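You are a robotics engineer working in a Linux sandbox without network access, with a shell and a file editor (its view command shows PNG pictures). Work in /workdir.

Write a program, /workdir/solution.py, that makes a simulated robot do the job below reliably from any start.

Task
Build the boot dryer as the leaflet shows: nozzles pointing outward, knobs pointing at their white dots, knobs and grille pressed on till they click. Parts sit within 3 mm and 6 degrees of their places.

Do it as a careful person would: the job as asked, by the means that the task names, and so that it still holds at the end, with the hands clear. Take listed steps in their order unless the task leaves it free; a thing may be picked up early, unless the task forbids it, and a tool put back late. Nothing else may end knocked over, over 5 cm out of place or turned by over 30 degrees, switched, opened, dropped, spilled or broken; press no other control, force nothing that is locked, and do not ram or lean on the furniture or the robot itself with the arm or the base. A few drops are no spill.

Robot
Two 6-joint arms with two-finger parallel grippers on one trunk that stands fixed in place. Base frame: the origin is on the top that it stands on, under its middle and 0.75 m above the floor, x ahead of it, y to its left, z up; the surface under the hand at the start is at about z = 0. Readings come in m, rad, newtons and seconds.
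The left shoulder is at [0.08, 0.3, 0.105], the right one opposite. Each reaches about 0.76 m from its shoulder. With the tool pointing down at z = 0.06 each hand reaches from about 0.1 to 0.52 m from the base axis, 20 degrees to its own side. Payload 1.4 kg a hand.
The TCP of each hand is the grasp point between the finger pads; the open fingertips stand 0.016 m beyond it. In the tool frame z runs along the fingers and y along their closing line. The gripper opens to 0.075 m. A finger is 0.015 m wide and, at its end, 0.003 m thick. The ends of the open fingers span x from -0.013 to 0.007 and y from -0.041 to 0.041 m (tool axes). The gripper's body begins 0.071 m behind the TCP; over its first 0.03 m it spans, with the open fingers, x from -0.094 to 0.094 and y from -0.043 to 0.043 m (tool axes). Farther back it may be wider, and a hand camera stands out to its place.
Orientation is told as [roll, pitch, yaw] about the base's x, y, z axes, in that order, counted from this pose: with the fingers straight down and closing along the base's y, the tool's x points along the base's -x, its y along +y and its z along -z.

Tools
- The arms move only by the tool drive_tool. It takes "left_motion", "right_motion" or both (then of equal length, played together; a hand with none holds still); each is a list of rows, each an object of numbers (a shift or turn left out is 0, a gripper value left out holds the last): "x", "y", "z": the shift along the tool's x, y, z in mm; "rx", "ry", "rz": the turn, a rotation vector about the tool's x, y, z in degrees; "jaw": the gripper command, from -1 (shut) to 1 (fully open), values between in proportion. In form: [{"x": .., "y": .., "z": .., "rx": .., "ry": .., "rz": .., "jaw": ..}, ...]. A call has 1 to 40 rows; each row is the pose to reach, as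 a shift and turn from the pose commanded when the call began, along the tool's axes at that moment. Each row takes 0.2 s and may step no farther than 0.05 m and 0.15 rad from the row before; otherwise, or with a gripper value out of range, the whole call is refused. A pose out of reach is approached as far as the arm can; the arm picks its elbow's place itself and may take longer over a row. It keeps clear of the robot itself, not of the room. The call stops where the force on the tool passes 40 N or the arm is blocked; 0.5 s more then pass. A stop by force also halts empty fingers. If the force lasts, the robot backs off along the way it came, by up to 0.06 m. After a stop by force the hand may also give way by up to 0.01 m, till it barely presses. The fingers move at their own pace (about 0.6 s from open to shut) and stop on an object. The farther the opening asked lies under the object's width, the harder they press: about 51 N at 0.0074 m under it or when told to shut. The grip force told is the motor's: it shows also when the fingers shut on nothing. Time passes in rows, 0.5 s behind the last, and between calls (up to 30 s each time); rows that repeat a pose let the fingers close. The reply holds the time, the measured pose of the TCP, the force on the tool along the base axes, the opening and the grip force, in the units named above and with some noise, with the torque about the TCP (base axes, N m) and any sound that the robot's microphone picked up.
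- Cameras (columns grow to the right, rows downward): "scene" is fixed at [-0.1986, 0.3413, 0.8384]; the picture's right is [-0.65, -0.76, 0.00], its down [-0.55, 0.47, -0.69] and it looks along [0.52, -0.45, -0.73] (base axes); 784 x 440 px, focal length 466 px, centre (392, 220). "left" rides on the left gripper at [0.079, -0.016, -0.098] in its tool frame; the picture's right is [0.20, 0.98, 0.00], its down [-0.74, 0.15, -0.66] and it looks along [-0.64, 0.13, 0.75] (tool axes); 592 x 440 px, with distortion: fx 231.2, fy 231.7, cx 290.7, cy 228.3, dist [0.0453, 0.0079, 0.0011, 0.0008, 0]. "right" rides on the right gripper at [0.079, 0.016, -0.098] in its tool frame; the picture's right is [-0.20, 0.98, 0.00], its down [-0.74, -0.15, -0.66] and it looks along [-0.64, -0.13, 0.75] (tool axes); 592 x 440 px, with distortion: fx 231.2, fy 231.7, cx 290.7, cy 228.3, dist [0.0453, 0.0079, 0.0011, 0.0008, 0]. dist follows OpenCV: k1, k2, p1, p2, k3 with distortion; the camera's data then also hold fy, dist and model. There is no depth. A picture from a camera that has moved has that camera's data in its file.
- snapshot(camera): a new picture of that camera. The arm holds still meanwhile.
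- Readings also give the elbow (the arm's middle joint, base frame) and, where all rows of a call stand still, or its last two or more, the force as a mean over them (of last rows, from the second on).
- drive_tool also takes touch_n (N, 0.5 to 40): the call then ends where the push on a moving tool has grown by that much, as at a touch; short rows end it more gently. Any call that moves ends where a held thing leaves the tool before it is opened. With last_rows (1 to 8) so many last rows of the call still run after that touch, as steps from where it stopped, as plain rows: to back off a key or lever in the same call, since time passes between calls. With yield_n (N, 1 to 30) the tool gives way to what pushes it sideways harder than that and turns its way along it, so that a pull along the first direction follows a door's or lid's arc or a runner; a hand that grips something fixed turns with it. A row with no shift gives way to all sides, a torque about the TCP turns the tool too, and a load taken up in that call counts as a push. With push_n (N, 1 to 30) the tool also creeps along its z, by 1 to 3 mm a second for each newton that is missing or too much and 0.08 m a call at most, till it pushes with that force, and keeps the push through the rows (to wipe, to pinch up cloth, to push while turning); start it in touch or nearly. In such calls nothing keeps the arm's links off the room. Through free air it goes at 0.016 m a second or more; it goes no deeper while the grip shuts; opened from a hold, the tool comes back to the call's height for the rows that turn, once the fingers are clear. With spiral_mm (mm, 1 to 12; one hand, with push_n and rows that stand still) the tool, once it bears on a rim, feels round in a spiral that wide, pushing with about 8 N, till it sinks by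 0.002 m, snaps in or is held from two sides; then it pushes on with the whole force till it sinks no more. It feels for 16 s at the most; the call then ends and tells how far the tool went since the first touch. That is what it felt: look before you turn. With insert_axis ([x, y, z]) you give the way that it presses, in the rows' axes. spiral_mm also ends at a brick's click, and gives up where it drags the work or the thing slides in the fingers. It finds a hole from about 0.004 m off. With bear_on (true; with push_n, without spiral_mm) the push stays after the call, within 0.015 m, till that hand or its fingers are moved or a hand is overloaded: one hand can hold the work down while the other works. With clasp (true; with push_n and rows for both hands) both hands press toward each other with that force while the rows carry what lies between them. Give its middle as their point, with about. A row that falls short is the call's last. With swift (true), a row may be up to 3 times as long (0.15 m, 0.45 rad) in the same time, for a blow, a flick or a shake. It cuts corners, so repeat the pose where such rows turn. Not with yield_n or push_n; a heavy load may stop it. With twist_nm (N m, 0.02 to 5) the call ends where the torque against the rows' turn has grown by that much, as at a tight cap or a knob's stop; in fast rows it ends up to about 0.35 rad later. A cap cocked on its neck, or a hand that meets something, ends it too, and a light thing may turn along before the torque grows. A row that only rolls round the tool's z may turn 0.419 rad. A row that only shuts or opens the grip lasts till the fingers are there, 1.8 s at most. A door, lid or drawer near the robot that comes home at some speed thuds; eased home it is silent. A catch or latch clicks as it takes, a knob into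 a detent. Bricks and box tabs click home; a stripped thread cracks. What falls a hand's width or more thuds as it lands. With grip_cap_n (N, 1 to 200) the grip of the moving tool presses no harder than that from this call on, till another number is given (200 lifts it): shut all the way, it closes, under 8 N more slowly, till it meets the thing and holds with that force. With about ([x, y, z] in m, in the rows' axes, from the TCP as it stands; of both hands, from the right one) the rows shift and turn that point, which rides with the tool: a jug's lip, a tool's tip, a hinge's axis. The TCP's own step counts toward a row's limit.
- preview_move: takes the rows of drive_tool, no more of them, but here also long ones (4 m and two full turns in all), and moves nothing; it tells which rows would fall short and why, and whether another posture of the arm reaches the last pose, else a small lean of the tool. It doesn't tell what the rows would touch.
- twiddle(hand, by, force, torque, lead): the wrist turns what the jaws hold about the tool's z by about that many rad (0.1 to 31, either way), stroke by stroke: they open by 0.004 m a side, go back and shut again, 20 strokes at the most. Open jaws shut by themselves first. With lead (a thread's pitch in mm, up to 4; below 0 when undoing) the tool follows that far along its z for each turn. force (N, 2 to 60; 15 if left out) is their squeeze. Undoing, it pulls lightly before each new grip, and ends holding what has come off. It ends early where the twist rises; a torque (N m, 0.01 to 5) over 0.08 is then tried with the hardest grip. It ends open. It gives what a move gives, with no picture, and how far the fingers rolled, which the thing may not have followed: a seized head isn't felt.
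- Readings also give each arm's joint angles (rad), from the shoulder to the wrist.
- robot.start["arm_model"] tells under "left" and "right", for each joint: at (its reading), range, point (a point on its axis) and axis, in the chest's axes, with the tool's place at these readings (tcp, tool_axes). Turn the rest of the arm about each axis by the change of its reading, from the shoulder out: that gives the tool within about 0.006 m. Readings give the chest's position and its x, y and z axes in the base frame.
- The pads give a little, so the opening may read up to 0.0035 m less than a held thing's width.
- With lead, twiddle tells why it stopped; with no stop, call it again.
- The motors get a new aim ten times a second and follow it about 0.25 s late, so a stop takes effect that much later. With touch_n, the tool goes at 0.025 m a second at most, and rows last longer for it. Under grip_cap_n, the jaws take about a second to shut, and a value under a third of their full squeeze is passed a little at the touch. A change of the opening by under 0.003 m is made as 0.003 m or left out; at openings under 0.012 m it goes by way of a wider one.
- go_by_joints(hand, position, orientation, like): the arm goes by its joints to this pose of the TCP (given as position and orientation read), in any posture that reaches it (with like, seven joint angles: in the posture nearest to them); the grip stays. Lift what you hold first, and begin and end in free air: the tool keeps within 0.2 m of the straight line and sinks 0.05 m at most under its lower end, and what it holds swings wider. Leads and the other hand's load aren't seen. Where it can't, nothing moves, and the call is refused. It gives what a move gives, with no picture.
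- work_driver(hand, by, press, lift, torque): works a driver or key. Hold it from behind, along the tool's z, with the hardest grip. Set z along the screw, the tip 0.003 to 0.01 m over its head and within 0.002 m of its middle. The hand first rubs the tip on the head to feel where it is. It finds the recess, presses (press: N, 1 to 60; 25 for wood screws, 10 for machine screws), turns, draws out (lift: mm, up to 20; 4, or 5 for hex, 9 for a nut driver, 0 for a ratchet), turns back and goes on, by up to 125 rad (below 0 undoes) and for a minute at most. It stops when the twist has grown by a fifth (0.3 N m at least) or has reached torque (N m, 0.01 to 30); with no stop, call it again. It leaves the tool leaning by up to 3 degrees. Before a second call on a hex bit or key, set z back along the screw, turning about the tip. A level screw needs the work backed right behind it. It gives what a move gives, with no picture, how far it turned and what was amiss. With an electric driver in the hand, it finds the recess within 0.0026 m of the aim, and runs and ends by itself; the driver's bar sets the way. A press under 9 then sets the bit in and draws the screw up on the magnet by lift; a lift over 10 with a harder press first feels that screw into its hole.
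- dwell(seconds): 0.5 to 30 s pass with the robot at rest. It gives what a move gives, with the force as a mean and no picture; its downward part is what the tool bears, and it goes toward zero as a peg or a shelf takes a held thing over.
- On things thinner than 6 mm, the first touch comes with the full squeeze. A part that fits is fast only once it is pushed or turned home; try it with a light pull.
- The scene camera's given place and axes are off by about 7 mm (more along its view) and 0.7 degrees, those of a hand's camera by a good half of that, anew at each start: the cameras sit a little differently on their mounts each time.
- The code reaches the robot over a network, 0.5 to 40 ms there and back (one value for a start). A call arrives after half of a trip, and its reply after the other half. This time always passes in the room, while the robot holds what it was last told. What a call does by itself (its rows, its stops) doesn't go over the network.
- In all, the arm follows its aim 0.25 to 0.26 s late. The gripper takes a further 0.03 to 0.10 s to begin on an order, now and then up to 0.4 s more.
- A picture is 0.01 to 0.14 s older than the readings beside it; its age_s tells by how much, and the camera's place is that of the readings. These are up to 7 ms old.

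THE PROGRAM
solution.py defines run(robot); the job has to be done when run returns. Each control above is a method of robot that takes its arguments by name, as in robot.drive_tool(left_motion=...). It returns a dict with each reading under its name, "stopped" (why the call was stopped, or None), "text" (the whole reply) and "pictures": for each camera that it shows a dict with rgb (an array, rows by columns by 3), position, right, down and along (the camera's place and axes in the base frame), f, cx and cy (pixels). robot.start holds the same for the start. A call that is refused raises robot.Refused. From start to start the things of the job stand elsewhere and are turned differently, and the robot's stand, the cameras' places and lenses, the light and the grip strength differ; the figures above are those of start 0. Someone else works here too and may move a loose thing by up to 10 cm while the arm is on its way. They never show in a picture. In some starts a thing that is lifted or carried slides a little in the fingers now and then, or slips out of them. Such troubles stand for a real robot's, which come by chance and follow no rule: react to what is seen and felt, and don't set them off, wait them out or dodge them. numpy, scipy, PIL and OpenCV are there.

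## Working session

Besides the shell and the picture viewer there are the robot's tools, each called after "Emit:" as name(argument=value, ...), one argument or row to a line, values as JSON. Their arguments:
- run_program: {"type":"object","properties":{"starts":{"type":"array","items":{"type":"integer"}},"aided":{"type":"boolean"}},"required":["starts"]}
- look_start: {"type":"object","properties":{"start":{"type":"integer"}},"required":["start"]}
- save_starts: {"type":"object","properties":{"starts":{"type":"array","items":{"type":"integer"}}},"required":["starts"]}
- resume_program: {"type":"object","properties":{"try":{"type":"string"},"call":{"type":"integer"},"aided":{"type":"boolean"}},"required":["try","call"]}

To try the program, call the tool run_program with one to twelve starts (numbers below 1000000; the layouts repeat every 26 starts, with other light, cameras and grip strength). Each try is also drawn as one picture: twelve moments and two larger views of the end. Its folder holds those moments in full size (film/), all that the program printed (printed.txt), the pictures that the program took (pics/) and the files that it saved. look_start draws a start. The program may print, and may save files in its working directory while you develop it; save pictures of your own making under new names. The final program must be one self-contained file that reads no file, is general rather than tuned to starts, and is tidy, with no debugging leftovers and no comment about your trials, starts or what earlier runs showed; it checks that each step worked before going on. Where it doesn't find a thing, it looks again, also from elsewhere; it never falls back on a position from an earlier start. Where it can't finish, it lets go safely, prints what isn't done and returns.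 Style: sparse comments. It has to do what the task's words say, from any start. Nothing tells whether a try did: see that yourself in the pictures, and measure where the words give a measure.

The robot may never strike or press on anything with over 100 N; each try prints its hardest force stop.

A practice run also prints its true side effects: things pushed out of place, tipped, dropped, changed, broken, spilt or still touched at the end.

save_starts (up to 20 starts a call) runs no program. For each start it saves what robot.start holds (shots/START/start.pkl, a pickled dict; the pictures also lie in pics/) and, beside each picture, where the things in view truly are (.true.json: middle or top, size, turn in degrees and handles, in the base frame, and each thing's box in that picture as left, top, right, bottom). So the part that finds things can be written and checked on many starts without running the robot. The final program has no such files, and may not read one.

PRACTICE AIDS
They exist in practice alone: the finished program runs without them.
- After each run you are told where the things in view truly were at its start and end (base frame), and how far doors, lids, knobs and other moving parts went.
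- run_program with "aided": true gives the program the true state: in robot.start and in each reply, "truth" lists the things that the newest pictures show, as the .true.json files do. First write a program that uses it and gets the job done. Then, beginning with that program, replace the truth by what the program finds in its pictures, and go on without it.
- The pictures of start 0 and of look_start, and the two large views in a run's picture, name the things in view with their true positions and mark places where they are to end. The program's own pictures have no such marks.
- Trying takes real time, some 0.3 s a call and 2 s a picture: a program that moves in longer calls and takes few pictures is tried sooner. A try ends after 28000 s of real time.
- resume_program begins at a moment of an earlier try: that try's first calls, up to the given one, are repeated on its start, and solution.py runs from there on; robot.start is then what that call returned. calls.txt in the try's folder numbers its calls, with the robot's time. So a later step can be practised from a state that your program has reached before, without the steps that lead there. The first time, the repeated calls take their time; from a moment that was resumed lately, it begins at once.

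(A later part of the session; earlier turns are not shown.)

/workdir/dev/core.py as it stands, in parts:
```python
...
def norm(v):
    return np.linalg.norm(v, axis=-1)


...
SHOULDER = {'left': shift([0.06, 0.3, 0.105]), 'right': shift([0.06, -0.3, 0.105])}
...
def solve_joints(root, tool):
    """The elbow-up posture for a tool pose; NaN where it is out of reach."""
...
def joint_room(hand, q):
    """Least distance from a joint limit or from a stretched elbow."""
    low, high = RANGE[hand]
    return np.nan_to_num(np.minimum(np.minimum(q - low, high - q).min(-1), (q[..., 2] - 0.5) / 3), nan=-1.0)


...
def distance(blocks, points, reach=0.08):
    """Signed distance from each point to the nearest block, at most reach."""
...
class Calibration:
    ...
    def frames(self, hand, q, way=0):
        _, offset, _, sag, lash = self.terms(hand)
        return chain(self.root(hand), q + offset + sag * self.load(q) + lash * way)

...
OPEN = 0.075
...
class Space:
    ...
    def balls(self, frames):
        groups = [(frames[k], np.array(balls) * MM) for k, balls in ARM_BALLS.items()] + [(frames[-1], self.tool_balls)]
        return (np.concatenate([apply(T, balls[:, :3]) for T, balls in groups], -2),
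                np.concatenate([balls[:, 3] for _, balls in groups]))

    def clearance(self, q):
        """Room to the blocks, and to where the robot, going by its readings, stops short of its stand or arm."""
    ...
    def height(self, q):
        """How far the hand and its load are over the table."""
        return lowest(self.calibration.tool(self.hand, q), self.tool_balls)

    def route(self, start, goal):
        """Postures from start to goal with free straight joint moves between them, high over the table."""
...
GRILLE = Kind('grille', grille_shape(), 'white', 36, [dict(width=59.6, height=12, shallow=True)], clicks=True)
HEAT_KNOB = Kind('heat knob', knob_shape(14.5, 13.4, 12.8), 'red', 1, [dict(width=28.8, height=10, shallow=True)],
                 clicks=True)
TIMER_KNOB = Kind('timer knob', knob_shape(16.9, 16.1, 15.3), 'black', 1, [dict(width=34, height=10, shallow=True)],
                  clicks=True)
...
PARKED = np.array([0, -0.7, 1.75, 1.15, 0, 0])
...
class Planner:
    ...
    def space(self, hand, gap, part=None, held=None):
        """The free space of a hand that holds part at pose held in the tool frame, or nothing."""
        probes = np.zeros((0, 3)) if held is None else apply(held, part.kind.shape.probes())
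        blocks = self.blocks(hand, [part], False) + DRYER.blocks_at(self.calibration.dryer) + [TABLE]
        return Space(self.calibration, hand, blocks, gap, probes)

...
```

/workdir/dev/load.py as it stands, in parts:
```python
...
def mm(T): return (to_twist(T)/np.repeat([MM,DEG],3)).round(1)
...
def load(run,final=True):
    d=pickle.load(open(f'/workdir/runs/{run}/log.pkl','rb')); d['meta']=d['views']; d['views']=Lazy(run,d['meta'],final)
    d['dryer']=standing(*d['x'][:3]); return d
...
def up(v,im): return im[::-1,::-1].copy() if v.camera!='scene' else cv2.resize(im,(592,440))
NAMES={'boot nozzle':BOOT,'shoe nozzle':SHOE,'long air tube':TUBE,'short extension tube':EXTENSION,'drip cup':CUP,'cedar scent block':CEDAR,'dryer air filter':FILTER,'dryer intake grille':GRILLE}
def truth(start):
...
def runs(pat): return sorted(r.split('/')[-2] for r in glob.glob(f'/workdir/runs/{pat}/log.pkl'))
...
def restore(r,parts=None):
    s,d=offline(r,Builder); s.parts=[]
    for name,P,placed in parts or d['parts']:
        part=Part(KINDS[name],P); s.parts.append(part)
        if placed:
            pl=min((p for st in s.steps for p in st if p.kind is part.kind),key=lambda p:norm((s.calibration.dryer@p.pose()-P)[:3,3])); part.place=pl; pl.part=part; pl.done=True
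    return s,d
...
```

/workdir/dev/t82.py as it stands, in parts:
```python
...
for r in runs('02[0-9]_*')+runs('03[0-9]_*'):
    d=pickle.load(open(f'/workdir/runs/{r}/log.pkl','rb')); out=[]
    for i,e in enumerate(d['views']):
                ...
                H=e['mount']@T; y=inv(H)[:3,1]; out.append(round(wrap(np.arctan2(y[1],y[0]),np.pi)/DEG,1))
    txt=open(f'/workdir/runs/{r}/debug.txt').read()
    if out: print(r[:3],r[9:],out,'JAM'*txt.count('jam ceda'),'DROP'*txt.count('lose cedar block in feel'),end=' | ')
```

```bash
cd /workdir/dev && echo '{}' > config.json && cat > t85.py <<'EOF'
from load import *
import re
FULL={'ced':'cedar','fil':'filter','gri':'grille','hea':'heat knob','tim':'timer knob','dri':'cup','air':'long air','ext':'extension','boo':'boot nozzle','sho':'shoe'}
for r in runs('038_*'):
    d=pickle.load(open(f'/workdir/runs/{r}/log.pkl','rb')); L=open(f'/workdir/runs/{r}/debug.txt').read().split('\n')
    print('==',r,'dryer',(d['x'][:2]*1000).round())
    for i,l in enumerate(L):
        m=re.match(r'!! (\d+):DROP (.*) at \[(.*)\] #(\d+)',l)
        if not m: continue
        name,n=m[2],int(m[4]); at=np.array(m[3].split(),float)/1000; seen={}
        for k in range(n,n+8):
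            T=d['truth'].get(k) or []
            for t in (T if isinstance(T,list) else T.get('things',[])):
                if FULL[name[:3]] in t['name'] and 'base' not in t['name']: seen.setdefault(tuple(np.round(t['centre'],2)),t)
        odd=[t for t in seen.values() if abs(t.get('tilt',0))>8] or sorted(seen.values(),key=lambda t:norm(np.array(t['centre'][:2])-at[:2]))[:1]
        odd=sorted(odd,key=lambda t:norm(np.array(t['centre'][:2])-at[:2]))[:1]
        det=next((x for x in L[i:] if 'detect:' in x and name in x.split('views')[1]),'')
        nxt=next((x for x in L[i:] if ('inspect '+name in x and 'sound' in x) or 'SKIP '+name in x),'never')
        j=L.index(nxt,i) if nxt!='never' else len(L)
        print(f"{m[1]:>5} {name[:6]:6} z{at[2]*1000:.0f}",[((np.array(t['centre'])*1000).round().astype(int).tolist(),t.get('tilt')) for t in odd],'est',re.findall(r"\('%s', (\[.*?\], \d+)\)"%name,det)[:1],'carries',sum('CARRY' in x for x in L[i:j]),'SKIP' if 'SKIP' in nxt else nxt if nxt=='never' else 'ok')
EOF
python3 t85.py | sed 's/\.0,/,/g; s/\.0\]/]/g'
```

```text
== 038_start211 dryer [315.   8.]
  151 cedar  z143 [([230, -223, 23], 180)] est ['[229, -222, -0], 0'] carries 1 ok
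  237 filter z142 [([181, 167, 14], 0)] est ['[180, 167, 1], 0'] carries 1 ok
  303 grille z137 [] est ['[357, 216, 0], 0'] carries 2 SKIP
  855 heat k z122 [] est ['[367, -253, -1], 0'] carries 1 ok
  942 timer  z104 [] est ['[145, -77, 1], 0'] carries 5 SKIP
 1626 drip c z100 [] est ['[233, 266, 1], 0'] carries 1 ok
 1840 air tu z168 [] est ['[139, 81, 19], 90'] carries 1 ok
 2183 extens z214 [([308, 283, 19], 90)] est ['[294, 286, 19], 92'] carries 1 ok
 4310 boot n z202 [([459, -195, 25], 119)] est ['[478, -239, 35], 120'] carries 1 ok
 5653 shoe n z181 [] est [] carries 0 never
== 038_start212 dryer [289.   3.]
  151 cedar  z116 [([459, -98, 23], 0)] est ['[439, -104, 22], 90'] carries 9 ok
  592 filter z134 [([8, 127, 14], 0)] est ['[8, 127, 1], 0'] carries 1 ok
  770 heat k z181 [] est ['[398, -65, 50], 1'] carries 1 ok
  890 drip c z92 [([207, 380, 45], 0)] est ['[208, 381, 1], 0'] carries 1 ok
 1088 air tu z148 [([248, -190, 19], 90)] est ['[296, -188, 20], 89'] carries 1 ok
 1320 extens z133 [([471, -386, 36], 0)] est ['[472, -386, -1], 0'] carries 1 ok
 1465 boot n z67 [([346, -493, 20], 70)] est ['[397, -496, 14], 70'] carries 2 ok
 1710 shoe n z250 [([403, -169, 24], 123)] est ['[436, -149, 39], 124'] carries 2 ok
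== 038_start213 dryer [303.  99.]
  150 cedar  z181 [([471, -319, 64], 8)] est ['[440, -324, 21], 90'] carries 6 ok
  482 filter z152 [([157, 520, 14], 0)] est ['[153, 521, 1], 0'] carries 1 ok
  552 grille z145 [([335, 213, 61], 0)] est ['[333, 212, 50], 6'] carries 1 ok
  660 heat k z142 [] est ['[333, -90, -1], 0'] carries 1 ok
  735 timer  z157 [] est ['[301, -121, -0], 0'] carries 1 ok
  854 drip c z99 [([375, 266, 7], 0)] est ['[374, 267, 1], 0'] carries 1 ok
 1019 air tu z136 [([205, 383, 48], 0)] est ['[204, 384, 1], 0'] carries 1 ok
 1305 extens z200 [([458, 284, 19], 90)] est ['[443, 292, 19], 89'] carries 1 ok
== 038_start214 dryer [291.  -1.]
  221 filter z143 [([86, 82, 14], 0)] est ['[87, 82, 1], 0'] carries 1 ok
  292 grille z143 [] est ['[444, 112, -0], 0'] carries 1 ok
  376 heat k z173 [] est ['[445, -186, -1], 0'] carries 1 ok
  496 drip c z144 [([289, 468, 7], 0)] est ['[285, 458, -0], 0'] carries 1 ok
 1268 air tu z155 [([442, 171, 19], 90)] est ['[486, 158, 19], 90'] carries 1 ok
 1408 extens z154 [([477, -313, 19], 90)] est ['[445, -301, 18], 92'] carries 1 ok
 1562 boot n z253 [([422, 120, 25], 115)] est ['[404, 167, 37], 116'] carries 2 ok
 1845 shoe n z369 [([221, -222, 17], 88)] est ['[243, -257, 20], 87'] carries 1 ok
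== 038_start216 dryer [ 299. -206.]
  226 cedar  z343 [([569, -434, 23], 90)] est ['[521, 81, 7], 90'] carries 4 SKIP
  399 filter z192 [([213, -52, 13], 143)] est [] carries 3 SKIP
 1600 heat k z127 [] est ['[416, -402, -0], 0'] carries 1 ok
 1726 drip c z153 [([210, -516, 47], 0)] est ['[212, -517, 0], 0'] carries 1 ok
 1987 air tu z188 [([439, -447, 19], 90)] est ['[419, -434, 19], 90'] carries 1 ok
 2781 extens z188 [([0, -582, 19], 90)] est [] carries 1 ok
 3348 boot n z78 [([382, 263, 20], 98)] est ['[372, 215, 21], 99'] carries 6 ok
 3654 shoe n z378 [([532, 184, 19], 100)] est ['[571, 174, 19], 73'] carries 1 ok
== 038_start217 dryer [ 305. -210.]
  159 cedar  z227 [([439, -286, 20], 90)] est ['[441, -286, -0], 0'] carries 8 SKIP
  360 filter z136 [([334, -209, 77], 0)] est ['[310, -27, 1], 0'] carries 1 ok
  806 heat k z125 [] est ['[359, -379, -1], 0'] carries 1 ok
  886 timer  z136 [] est ['[187, -383, -0], 0'] carries 1 ok
  976 drip c z142 [([266, 18, 7], 0)] est ['[230, 70, -0], 0'] carries 1 ok
 1174 air tu z162 [([301, -262, 69], 90)] est ['[380, -247, 65], 61'] carries 1 ok
 1652 extens z221 [([462, -275, 19], 91)] est ['[443, -197, 48], 120'] carries 1 ok
 1768 boot n z141 [([358, -528, 16], 88)] est ['[370, -480, 16], 88'] carries 2 ok
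 1955 shoe n z147 [([358, 51, 74], 1)] est ['[349, 55, 0], 0'] carries 1 ok
== 038_start220 dryer [ 302. -187.]
  149 cedar  z142 [([491, -338, 39], 91)] est ['[513, -346, 7], 71'] carries 3 ok
  329 filter z337 [([243, 139, 24], 90)] est [] carries 0 SKIP
  822 timer  z148 [] est ['[293, -312, 49], 1'] carries 1 ok
  943 drip c z137 [([277, -579, 7], 180)] est ['[274, -568, -0], 0'] carries 3 ok
 1691 air tu z176 [([340, -249, 69], 90)] est ['[256, -252, 109], 122'] carries 1 ok
 1850 extens z239 [([494, 17, 19], 90)] est ['[512, -14, 19], 90'] carries 1 ok
 1934 boot n z119 [([494, -548, 16], 88)] est ['[445, -549, 20], 91'] carries 2 ok
 2112 shoe n z441 [([306, 117, 24], 123)] est ['[319, 155, 39], 123'] carries 2 ok
== 038_start221 dryer [ 292. -218.]
  150 cedar  z165 [([471, -475, 23], 180)] est ['[453, -489, 25], 91'] carries 7 ok
  523 filter z133 [([275, -21, 14], 0)] est ['[277, -21, 1], 0'] carries 1 ok
  613 grille z116 [] est ['[358, 39, -0], 0'] carries 1 ok
  696 heat k z105 [] est ['[236, -436, -1], 0'] carries 1 ok
  774 timer  z81 [] est ['[152, -432, -0], 0'] carries 1 ok
  851 drip c z151 [([271, -669, 7], 0)] est ['[271, -669, -1], 0'] carries 1 ok
 1080 air tu z156 [([485, -377, 19], 90)] est ['[518, -343, 18], 89'] carries 1 ok
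 1339 extens z180 [] est ['[501, -524, 19], 91'] carries 1 ok
 1459 shoe n z84 [([436, -492, 40], 0)] est ['[412, -473, 9], 36'] carries 90 never
== 038_start222 dryer [341. -92.]
  149 cedar  z152 [([480, -294, 7], 90)] est ['[504, -299, 6], 87'] carries 21 ok
  408 filter z161 [([439, 105, 46], 1)] est ['[441, 104, 0], 0'] carries 1 ok
  976 grille z121 [] est ['[371, 72, 0], 0'] carries 2 SKIP
== 038_start224 dryer [342. -88.]
  160 cedar  z225 [([506, -203, 21], 90)] est ['[495, -228, 27], 99'] carries 2 SKIP
  267 filter z230 [([-3, 80, 53], 0)] est ['[-5, 80, 1], 0'] carries 1 ok
  453 grille z158 [([459, 112, 11], 180)] est ['[460, 117, 0], 0'] carries 5 never
```

```bash
cd /workdir/runs && echo 221; awk '/1459:DROP/{f=1} f' 038_start221/debug.txt | cut -c1-200 | head -32; echo 222; awk '/SKIP grille/{f=1} f' 038_start222/debug.txt | cut -c1-200 | grep -v "^      settle\|^    measure\|^    sight" | head -40
```

```text
221
!! 1459:DROP shoe nozzle at [ 389. -485.   84.] #213
!! 1461:lose shoe nozzle in feel
!! 1461:F e slipped out of the fingers@go
1472s detect: missing [] doubtful 17715 views [214, 215, 216] [('shoe nozzle', [412.0, -473.0, 9.0], 36)]
1472s CARRY extension right relay from [ 502. -524.] to [ 334. -425.] yaw -124 tilt 114 w 38 score 24 keep 17 wall 2406
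!! 1496:F the arm was held up@approach
1496s CARRY extension right relay from [ 502. -524.] to [ 483. -581.] yaw -137 tilt 114 w 38 score 24 keep 17 wall 2510
!! 1529:F the arm was held up@approach
1529s CARRY extension right relay from [ 502. -524.] to [ 262. -488.] yaw -153 tilt 114 w 38 score 22 keep 17 wall 2640
!! 1563:F the arm was held up@approach
1563s CARRY extension right relay from [ 502. -524.] to [ 332. -444.] yaw -129 tilt 114 w 38 score 24 keep 17 wall 2758
!! 1596:F the arm was held up@approach
1596s CARRY extension right relay from [ 502. -524.] to [ 193. -498.] yaw -163 tilt 114 w 38 score 23 keep 17 wall 2898
!! 1630:F the arm was held up@approach
1630s CARRY extension right relay from [ 502. -524.] to [ 125. -576.] yaw -178 tilt 114 w 38 score 22 keep 17 wall 3001
!! 1663:F the arm was held up@approach
1663s CARRY extension right relay from [ 502. -524.] to [ 161. -579.] yaw 38 tilt 114 w 38 score 22 keep 17 wall 3107
!! 1697:F the arm was held up@approach
1697s CARRY extension right relay from [ 502. -524.] to [ 101. -626.] yaw 176 tilt 114 w 38 score 22 keep 17 wall 3223
!! 1730:F the arm was held up@approach
1730s CARRY extension right relay from [ 502. -524.] to [ 217. -538.] yaw 53 tilt 114 w 38 score 23 keep 17 wall 3340
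!! 1764:F the arm was held up@approach
1764s CARRY extension right relay from [ 502. -524.] to [ 313. -422.] yaw -132 tilt 114 w 38 score 23 keep 17 wall 3438
!! 1794:F a pose is out of reach@command
1794s CARRY extension right relay from [ 502. -524.] to [ 480. -549.] yaw -126 tilt 114 w 38 score 23 keep 17 wall 3538
!! 1794:F a pose is out of reach@free_part
1794s CARRY extension right relay from [ 502. -524.] to [ 473. -556.] yaw -126 tilt 114 w 38 score 24 keep 17 wall 3649
!! 1794:F a pose is out of reach@free_part
1794s CARRY extension right relay from [ 502. -524.] to [ 198. -509.] yaw -162 tilt 114 w 38 score 23 keep 17 wall 3777
!! 1794:F a pose is out of reach@free_part
1794s CARRY extension right relay from [ 502. -524.] to [ 450. -570.] yaw -129 tilt 114 w 38 score 24 keep 17 wall 3900
!! 1794:F a pose is out of reach@free_part
222
!! 1212:SKIP grille
1212s CARRY heat knob right place from [ 326. -345.] to [-38.   0.] yaw 90 tilt 6 w 29 score 84 keep 17 wall 3172
!! 1212:F there is no free path@go
1212s CARRY heat knob right place from [ 326. -345.] to [-38.   0.] yaw 90 tilt 12 w 29 score 84 keep 17 wall 3215
!! 1212:F there is no free path@go
1212s CARRY heat knob right place from [ 326. -345.] to [-38.   0.] yaw 90 tilt 12 w 29 score 83 keep 17 wall 3265
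!! 1212:F there is no free path@go
1212s CARRY heat knob right place from [ 326. -345.] to [-38.   0.] yaw 90 tilt 18 w 29 score 83 keep 17 wall 3316
!! 1212:F there is no free path@go
1212s CARRY heat knob right place from [ 326. -345.] to [-38.   0.] yaw 90 tilt 0 w 29 score 82 keep 17 wall 3362
!! 1212:F there is no free path@go
1212s CARRY heat knob right place from [ 326. -345.] to [-38.   0.] yaw 90 tilt 18 w 29 score 82 keep 17 wall 3390
!! 1212:F there is no free path@go
1212s CARRY heat knob right place from [ 326. -345.] to [-38.   0.] yaw 90 tilt 18 w 29 score 82 keep 17 wall 3423
!! 1212:F there is no free path@go
1212s CARRY heat knob right place from [ 326. -345.] to [-38.   0.] yaw 90 tilt 0 w 29 score 82 keep 17 wall 3465
!! 1212:F there is no free path@go
1212s CARRY heat knob right place from [ 326. -345.] to [-38.   0.] yaw 90 tilt 18 w 29 score 82 keep 17 wall 3497
!! 1212:F there is no free path@go
1212s CARRY heat knob right place from [ 326. -345.] to [-38.   0.] yaw 90 tilt 24 w 29 score 81 keep 17 wall 3537
!! 1212:F there is no free path@go
1212s CARRY heat knob right place from [ 326. -345.] to [-38.   0.] yaw 90 tilt 0 w 29 score 81 keep 17 wall 3576
!! 1212:F there is no free path@go
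1212s CARRY heat knob right place from [ 326. -345.] to [-38.   0.] yaw 90 tilt -6 w 29 score 80 keep 17 wall 3610
!! 1212:F there is no free path@go
1212s CARRY heat knob right place from [ 326. -345.] to [-38.   0.] yaw 90 tilt 30 w 29 score 80 keep 17 wall 3656
!! 1212:F there is no free path@go
1212s CARRY heat knob right place from [ 326. -345.] to [-38.   0.] yaw 90 tilt 30 w 29 score 80 keep 17 wall 3698
!! 1212:F there is no free path@go
1212s CARRY heat knob right place from [ 326. -345.] to [-38.   0.] yaw 90 tilt 18 w 29 score 79 keep 17 wall 3747
!! 1212:F there is no free path@go
1212s CARRY heat knob right place from [ 326. -345.] to [-38.   0.] yaw 90 tilt 36 w 29 score 78 keep 17 wall 3806
!! 1212:F there is no free path@go
1212s CARRY heat knob right place from [ 326. -345.] to [-38.   0.] yaw 90 tilt 36 w 29 score 78 keep 17 wall 3851
!! 1212:F there is no free path@go
1212s CARRY heat knob right place from [ 326. -345.] to [-38.   0.] yaw 90 tilt -12 w 29 score 75 keep 17 wall 3903
!! 1212:F there is no free path@go
1212s CARRY heat knob right place from [ 326. -345.] to [-38.   0.] yaw 90 tilt 6 w 29 score 73 keep 17 wall 3942
!! 1212:F there is no free path@go
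1212s CARRY heat knob right place from [ 326. -345.] to [-38.   0.] yaw 90 tilt 6 w 29 score 71 keep 17 wall 3979
```

```bash
cd /workdir/runs && echo 213; awk '/1305:DROP/{f=1} f' 038_start213/debug.txt | grep "^!!\|CARRY\|detect" | cut -c1-150 | head -50; echo 224;  grep "^!!\|CARRY\|detect" 038_start224/debug.txt | cut -c1-150 | tail -22; grep -A30 Traceback 038_start224/debug.txt | grep "core.py" | cut -c1-100
```

```text
213
!! 1305:DROP extension at [452. 222. 200.] #210
!! 1307:lose extension in feel
!! 1307:F n slipped out of the fingers@go
1315s detect: missing [] doubtful 18038 views [211, 212, 213] [('extension', [443.0, 292.0, 19.0], 89)]
1315s CARRY extension right place from [ 354. -339.] to [ 68. -85.] yaw 0 tilt 30 w 38 score 73 keep 17 wall 1955
1372s CARRY extension left relay from [443. 292.] to [177. 495.] yaw 171 tilt 108 w 38 score 42 keep 17 wall 2059
1414s CARRY extension left place from [177. 503.] to [68. 85.] yaw -70 tilt 48 w 38 score 80 keep 17 wall 2121
!! 1444:F the arm was held up@put_on
1462s CARRY extension left place from [197. 495.] to [68. 85.] yaw -30 tilt 24 w 38 score 84 keep 17 wall 2220
!! 1476:held extension #234 True [ 2.5  0.7 12.2  0.1  8.9 -0. ]
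!! 1507:jam exte
!! 1537:jam exte
!! 1568:jam exte
!! 1599:jam exte
!! 1600:F the extension does not go on@carry
1618s CARRY extension left place from [206. 495.] to [68. 85.] yaw -10 tilt 24 w 38 score 84 keep 17 wall 2899
!! 1656:jam exte
!! 1670:jam exte
!! 1686:jam exte
!! 1707:jam exte
!! 1708:F the extension does not go on@carry
1724s CARRY extension left place from [204. 493.] to [68. 85.] yaw 10 tilt 24 w 38 score 84 keep 17 wall 3227
!! 1758:jam exte
!! 1771:jam exte
!! 1786:jam exte
!! 1801:jam exte
!! 1802:F the extension does not go on@carry
1817s CARRY extension left place from [203. 491.] to [68. 85.] yaw 30 tilt 30 w 38 score 83 keep 17 wall 3523
!! 1830:held extension #270 True [ 8.2 -1.4 -2.3 -0.4 -4.3 -0. ]
!! 1849:jam exte
!! 1864:jam exte
!! 1878:jam exte
!! 1895:jam exte
!! 1897:F the extension does not go on@carry
1910s CARRY extension left place from [194. 491.] to [68. 85.] yaw -60 tilt 36 w 38 score 82 keep 17 wall 3813
!! 1923:held extension #280 True [-0.4  0.2 18.2  0.   3.6 -0. ]
!! 1931:F the arm was held up@put_on
1949s CARRY extension left place from [209. 494.] to [68. 85.] yaw -40 tilt 36 w 38 score 82 keep 17 wall 3893
!! 1964:held extension #286 True [-0.2  0.2 18.6 -0.1  2.3  0. ]
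!! 1972:F the arm was held up@put_on
1990s CARRY extension left place from [220. 496.] to [68. 85.] yaw -20 tilt 36 w 38 score 82 keep 17 wall 3957
!! 2006:held extension #292 True [-0.3  0.1 18.4 -0.2  2.6  0. ]
!! 2013:unseen air tube in goal #293
!! 2015:unseen air tube in goal #294
!! 2016:unseen air tube in goal #295
!! 2040:jam exte
!! 2042:unseen air tube in goal #296
!! 2044:unseen air tube in goal #297
!! 2046:unseen air tube in goal #298
!! 2070:jam exte
224
694s CARRY grille left place from [431. 106.] to [30.  0.] yaw 20 tilt 30 w 60 score 83 keep 17 wall 966
!! 744:jam gril
!! 768:jam gril
!! 793:jam gril
!! 816:jam gril
!! 818:F the grille does not go on@carry
!! 832:lose heat knob in watch
845s detect: missing [] doubtful 13580 views [111, 112, 113] [('heat knob', [424.0, -278.0, -1.0], 0)]
845s CARRY grille left place from [428. 105.] to [30.  0.] yaw 40 tilt 24 w 60 score 82 keep 17 wall 1237
!! 872:held grille #116 True [ -8.5 -14.   -6.5  35.7 -23.7   6.7]
!! 872:F ifted too far in the fingers@put_on
!! 872:F a pose is out of reach@put_down
!! 872:F a pose is out of reach@put_down
!! 872:F a pose is out of reach@put_down
!! 880:lose grille in put_away
888s detect: missing [] doubtful 14350 views [118, 119, 120] [('grille', [428.0, 106.0, 1.0], 0)]
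888s CARRY grille left place from [428. 106.] to [30.  0.] yaw 80 tilt 24 w 60 score 82 keep 17 wall 1295
!! 912:held grille #123 True [ -8.8 -15.   -6.8  35.2 -22.9   6.4]
!! 912:F ifted too far in the fingers@put_on
!! 920:F a pose is out of reach@command
!! 920:F a pose is out of reach@free_part
!! 920:F a pose is out of reach@free_part
  File "/workdir/dev/core.py", line 2371, in carry
  File "/workdir/dev/core.py", line 2305, in put_on
  File "/workdir/dev/core.py", line 1448, in retarget
  File "/workdir/dev/core.py", line 2423, in run
  File "/workdir/dev/core.py", line 2410, in build
  File "/workdir/dev/core.py", line 2391, in advance
  File "/workdir/dev/core.py", line 2377, in carry
  File "/workdir/dev/core.py", line 2246, in put_away
  File "/workdir/dev/core.py", line 945, in line_to
  File "/workdir/dev/core.py", line 1017, in straight
  File "/workdir/dev/core.py", line 87, in to_twist
```

```bash
cd /workdir/dev && cat > t86.py <<'EOF'
from load import *
def show(r,t0,t1,n=14):
    d=pickle.load(open(f'/workdir/runs/{r}/log.pkl','rb')); print(r)
    for m in [m for m in d['moves'] if t0<=m['t']<=t1][:n]:
        qa=solve_joints(SHOULDER[m['hand']],m['aim'])
        print(f"{m['t']:.0f} {m['hand'][0]} {m['who'][:7]:7} n{m['n']:2d} q",np.round(m['q'],2).tolist(),'lead',np.round((qa-m['q'])*1000).tolist(),'tcp',(m['tool'][:3,3]*1000).round().tolist(),'F',np.round(m['F']).tolist(),m['stopped'] or '')
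show('038_start221',1472,1530,9); show('038_start221',1775,1800,6)
show('038_start224',911,925,8)
EOF
python3 t86.py; awk '/976:DROP/{f=1} f' ../runs/038_start222/debug.txt | grep -v "^      settle\|^    sight" | cut -c1-170 | head -40;  grep -n "calls\|go_by" ../runs/038_start221/calls.txt | awk -F'[ :]+' '$2>1000' | head -5; tail -5 ../runs/038_start221/calls.txt | cut -c1-200
```

```text
038_start221
1472 r command n12 q [-0.58, 0.07, 1.63, 1.18, 0.08, 0.22] lead [-4.0, -22.0, 13.0, -15.0, 7.0, -17.0] tcp [319.0, -465.0, 148.0] F [2.0, -0.0, 2.0] 
1494 r command n10 q [-0.56, 0.94, 0.36, 1.36, -0.28, -0.34] lead [2.0, 73.0, -96.0, 146.0, -12.0, -9.0] tcp [523.0, -548.0, 147.0] F [-1.0, 1.0, -0.0] 
1496 r command n 2 q [-0.56, 0.93, 0.46, 1.4, -0.28, -0.34] lead [1.0, 82.0, -196.0, 110.0, -1.0, 5.0] tcp [505.0, -536.0, 122.0] F [3.0, -2.0, 1.0] 
1528 r command n 2 q [-0.56, 0.96, 0.34, 1.36, -0.28, -0.33] lead [-0.0, 46.0, -68.0, 153.0, -3.0, 3.0] tcp [528.0, -551.0, 141.0] F [-2.0, 2.0, -2.0] 
1529 r command n 2 q [-0.56, 0.96, 0.39, 1.36, -0.28, -0.33] lead [-1.0, 48.0, -126.0, 152.0, -5.0, 1.0] tcp [522.0, -547.0, 126.0] F [2.0, -2.0, 0.0] 
038_start221
038_start224
912 l command n 8 q [-0.41, 0.62, 1.27, 1.33, 0.43, 1.73] lead [-0.0, -26.0, -15.0, 7.0, -2.0, -0.0] tcp [428.0, 110.0, 57.0] F [0.0, 0.0, -2.0] 
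917 l command n 9 q [-0.2, 0.94, 0.42, 1.5, 0.69, 2.04] lead [6.0, 24.0, -15.0, 6.0, 22.0, 11.0] tcp [575.0, 120.0, 152.0] F [0.0, 0.0, 1.0] 
919 l command n 8 q [-0.14, 1.23, 0.27, 1.56, 1.12, 2.02] lead [18.0, 151.0, -30.0, -42.0, -185.0, 9.0] tcp [578.0, 96.0, 88.0] F [-18.0, 6.0, 18.0] 
!! 976:DROP grille at [307.  26. 121.] #136
!! 977:lose grille in feel
!! 977:F e slipped out of the fingers@go
1000s detect: missing [] doubtful 11902 views [137, 138, 139] [('grille', [371.0, 72.0, 0.0], 0)]
1000s CARRY grille right place from [371.  72.] to [30.  0.] yaw -100 tilt 18 w 60 score 72 keep 17 wall 1607
    measure 140 approach grille NONE 0.27 158
!! 1006:unseen grille in approach #140
!! 1006:lose grille in approach
!! 1008:replan grille
1024s detect: missing [] doubtful 8501 views [142, 143, 144] [('grille', [372.0, 72.0, 1.0], 0)]
1024s CARRY grille right place from [372.  72.] to [30.  0.] yaw -100 tilt 18 w 60 score 72 keep 17 wall 1640
    measure 145 approach grille NONE 0.28 162
!! 1035:unseen grille in approach #145
!! 1035:lose grille in approach
!! 1037:replan grille
1051s detect: missing ['grille'] doubtful 8081 views [147, 148, 149] []
1069s detect: missing ['grille'] doubtful 3809 views [147, 148, 149, 150, 151, 152] []
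1079s detect: missing ['grille'] doubtful 2219 views [147, 148, 149, 150, 151, 152, 153, 154, 155] []
1098s detect: missing ['grille'] doubtful 1888 views [147, 148, 149, 150, 151, 152, 153, 154, 155, 156, 157, 158] []
1124s detect: missing ['grille'] doubtful 884 views [147, 148, 149, 150, 151, 152, 153, 154, 155, 156, 157, 158, 159, 160, 161] []
1164s detect: missing ['grille'] doubtful 2753 views [162, 163, 164, 165, 166, 167, 168, 169, 170, 171] []
1190s detect: missing ['grille'] doubtful 1486 views [162, 163, 164, 165, 166, 167, 168, 169, 170, 171, 172, 173, 174] []
!! 1212:F there is no free path@go
1212s detect: missing ['grille'] doubtful 897 views [162, 163, 164, 165, 166, 167, 168, 169, 170, 171, 172, 173, 174, 175, 176] []
!! 1212:F there is no free path@go
!! 1212:F there is no free path@go
!! 1212:F there is no free path@go
1212s detect: missing ['grille'] doubtful 897 views [162, 163, 164, 165, 166, 167, 168, 169, 170, 171, 172, 173, 174, 175, 176] []
!! 1212:F there is no free path@go
!! 1212:F there is no free path@go
!! 1212:F there is no free path@go
1212s detect: missing ['grille'] doubtful 897 views [162, 163, 164, 165, 166, 167, 168, 169, 170, 171, 172, 173, 174, 175, 176] []
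!! 1212:F there is no free path@go
!! 1212:F there is no free path@go
!! 1212:F there is no free path@go
!! 1212:F there is no free path@go
!! 1212:F there is no free path@go
!! 1212:F there is no free path@go
!! 1212:F there is no free path@go
!! 1212:F there is no free path@go
1001:1001 1526.8 s go_by_joints
1003:1003 1528.5 s go_by_joints
1006:1006 1560.1 s go_by_joints
1008:1008 1561.8 s go_by_joints
1011:1011 1593.7 s go_by_joints
1117 4044.8 s snapshot
1118 4074.8 s snapshot
1119 4104.8 s snapshot
1120 4134.8 s snapshot
1121 4164.8 s snapshot
```

```bash
cd /workdir/dev && cat > t87.py <<'EOF'
from load import *
s,d=restore('038_start222')
for h in s.arms:
    ms=[m for m in d['moves'] if m['hand']==h][-3:]; s.arms[h].q=ms[-1]['q']
    for m in ms: print(h,round(m['t']),np.round(m['q'],2).tolist(),(m['tool'][:3,3]*1000).round())
for h,arm in s.arms.items():
    sp=s.space(h,OPEN); print(h,'room',sp.clearance(np.array([arm.q,PARKED]))*1000,'height',sp.height(arm.q)*1000,joint_room(h,arm.q))
    c,r=sp.balls(s.calibration.frames(h,arm.q)); k=(distance(sp.blocks,c)-r).argmin(); print('  nearest',c[k]*1000,r[k],[ (i,round((distance([b],c[k])-r[k])*1000)) for i,b in enumerate(sp.blocks) if distance([b],c[k])-r[k]<0.03])
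    try: print(len(sp.route(arm.q,PARKED)))
    except Failed as e: print(e)
print(s.bounds,mm(s.leaflet))
EOF
time python3 t87.py; cd ../runs; for r in 211 212 214 217 213; do echo == $r; grep "^!!\|CARRY\|detect" 038_start$r/debug.txt | cut -c1-135 | grep -B9 "SKIP \(boot\|shoe\|air\)" | grep -v "lose\|SKIP" | tail -4; done
```

```text
left 1208 [2.14, -0.38, 1.95, 1.41, 0.05, 0.5] [-29. 425. 161.]
left 1212 [-1.59, -0.56, 1.71, 3.26, 0.04, -2.9] [ 47. 439. 374.]
left 3084 [-1.57, -0.54, 1.7, 3.29, 0.03, -2.9] [ 46. 438. 383.]
right 1190 [-0.53, 0.65, 0.72, 1.45, 0.06, 0.06] [ 440. -534.  183.]
right 1194 [0.01, -0.71, 1.76, 1.15, 0.01, 0.0] [ 254. -300.  307.]
right 3088 [0.01, -0.71, 1.77, 1.13, 0.0, -0.0] [ 257. -298.  306.]
left room [-53.9  26. ] height 294.1756378089659 -1.7540944269217775
  nearest [ 63.1 214.8 481.1] 0.054 [(0, 26), (1, 26), (2, 26), (3, 26), (4, 26), (5, 26), (6, 26), (7, 26), (8, 26), (9, 26), (10, 26), (11, 26), (12, 26), (13, 26), (14, 26), (15, 26), (16, 26), (17, 26), (18, 26), (19, 26), (20, 26), (21, 26), (22, 26), (23, 26), (24, 26), (25, 26), (26, 26), (27, 26), (28, 26), (29, 26), (30, 26), (31, 26), (32, 26), (33, 26), (34, 26), (35, 26), (36, 26), (37, 26), (38, 26), (39, 26), (40, 26), (41, 26), (42, 26), (43, 26), (44, 26), (45, 26), (46, 26), (47, 26), (48, 26), (49, 26), (50, 26), (51, 26), (52, 26), (53, 26), (54, 26), (55, 26), (56, 26), (57, 26), (58, 26), (59, 26), (60, 26), (61, 26), (62, 26), (63, 26), (64, 26), (65, 26), (66, 26), (67, 26), (68, 26), (69, 26), (70, 26), (71, 26), (72, 26), (73, 26), (74, 26), (75, 26), (76, 26), (77, 26), (78, 26), (79, 26), (80, 26), (81, 26), (82, 26), (83, 26), (84, 26), (85, 26), (86, 26), (87, 26), (88, 26), (89, 26), (90, 26)]
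there is no free path
right room [26. 26.] height 261.908386298766 0.4015942066260971
  nearest [  79.3 -304.4  474.8] 0.054 [(0, 26), (1, 26), (2, 26), (3, 26), (4, 26), (5, 26), (6, 26), (7, 26), (8, 26), (9, 26), (10, 26), (11, 26), (12, 26), (13, 26), (14, 26), (15, 26), (16, 26), (17, 26), (18, 26), (19, 26), (20, 26), (21, 26), (22, 26), (23, 26), (24, 26), (25, 26), (26, 26), (27, 26), (28, 26), (29, 26), (30, 26), (31, 26), (32, 26), (33, 26), (34, 26), (35, 26), (36, 26), (37, 26), (38, 26), (39, 26), (40, 26), (41, 26), (42, 26), (43, 26), (44, 26), (45, 26), (46, 26), (47, 26), (48, 26), (49, 26), (50, 26), (51, 26), (52, 26), (53, 26), (54, 26), (55, 26), (56, 26), (57, 26), (58, 26), (59, 26), (60, 26), (61, 26), (62, 26), (63, 26), (64, 26), (65, 26), (66, 26), (67, 26), (68, 26), (69, 26), (70, 26), (71, 26), (72, 26), (73, 26), (74, 26), (75, 26), (76, 26), (77, 26), (78, 26), (79, 26), (80, 26), (81, 26), (82, 26), (83, 26), (84, 26), (85, 26), (86, 26), (87, 26), (88, 26), (89, 26), (90, 26)]
1
[[-0.1 -0.7  0. ]
 [ 0.7  0.5  0. ]] [ 507.2 -141.     1.7   -0.3    0.2    1.6]
== 211
!! 5534:replan boot nozzle
5534s CARRY boot nozzle right place from [ 481. -240.] to [68. 85.] yaw 40 tilt 96 w 38 score 64 keep 17 wall 9553
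!! 5538:replan boot nozzle
5576s detect: missing [] doubtful 14100 views [700, 701, 702] [('boot nozzle', [478.0, -239.0, 35.0], 119)]
== 212
1789s CARRY shoe nozzle left place from [355. 248.] to [-68.  85.] yaw 90 tilt 24 w 38 score 83 keep 17 wall 3032
1878s detect: missing [] doubtful 17530 views [261, 262, 263] [('shoe nozzle', [436.0, -149.0, 38.0], 123)]
1934s detect: missing [] doubtful 13959 views [265, 266, 267] [('shoe nozzle', [436.0, -149.0, 38.0], 123)]
1988s detect: missing [] doubtful 13208 views [269, 270, 271] [('shoe nozzle', [436.0, -149.0, 38.0], 123)]
== 214
1644s CARRY boot nozzle left place from [71. 91.] to [ 68. -85.] yaw -90 tilt 48 w 38 score 68 keep 17 wall 2415
1715s detect: missing [] doubtful 15973 views [265, 266, 267] [('boot nozzle', [405.0, 167.0, 35.0], 115)]
1757s detect: missing [] doubtful 16477 views [269, 270, 271] [('boot nozzle', [404.0, 167.0, 37.0], 117)]
1789s detect: missing [] doubtful 14304 views [273, 274, 275] [('boot nozzle', [404.0, 168.0, 38.0], 117)]
== 217
1546s detect: missing ['air tube'] doubtful 12703 views [222, 223, 224] []
1571s detect: missing ['air tube'] doubtful 3888 views [222, 223, 224, 225, 226, 227] []
1592s detect: missing [] doubtful 1440 views [222, 223, 224, 225, 226, 227, 228, 229, 230] [('air tube', [340.0, -292.0, 69.0], 90)]
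1620s detect: missing [] doubtful 12863 views [232, 233, 234] [('air tube', [284.0, -236.0, 99.0], 113)]
== 213
1154s CARRY air tube left place from [480.  49.] to [ 68. -85.] yaw -110 tilt 24 w 38 score 82 keep 17 wall 1676
1223s detect: missing [] doubtful 17839 views [194, 195, 196] [('air tube', [452.0, 139.0, 18.0], 88)]
1248s detect: missing [] doubtful 16828 views [198, 199, 200] [('air tube', [452.0, 140.0, 22.0], 92)]
1270s detect: missing [] doubtful 17235 views [202, 203, 204] [('air tube', [508.0, 92.0, 19.0], 89)]
real	0m22.443s
user	0m23.264s
sys	0m0.418s
```

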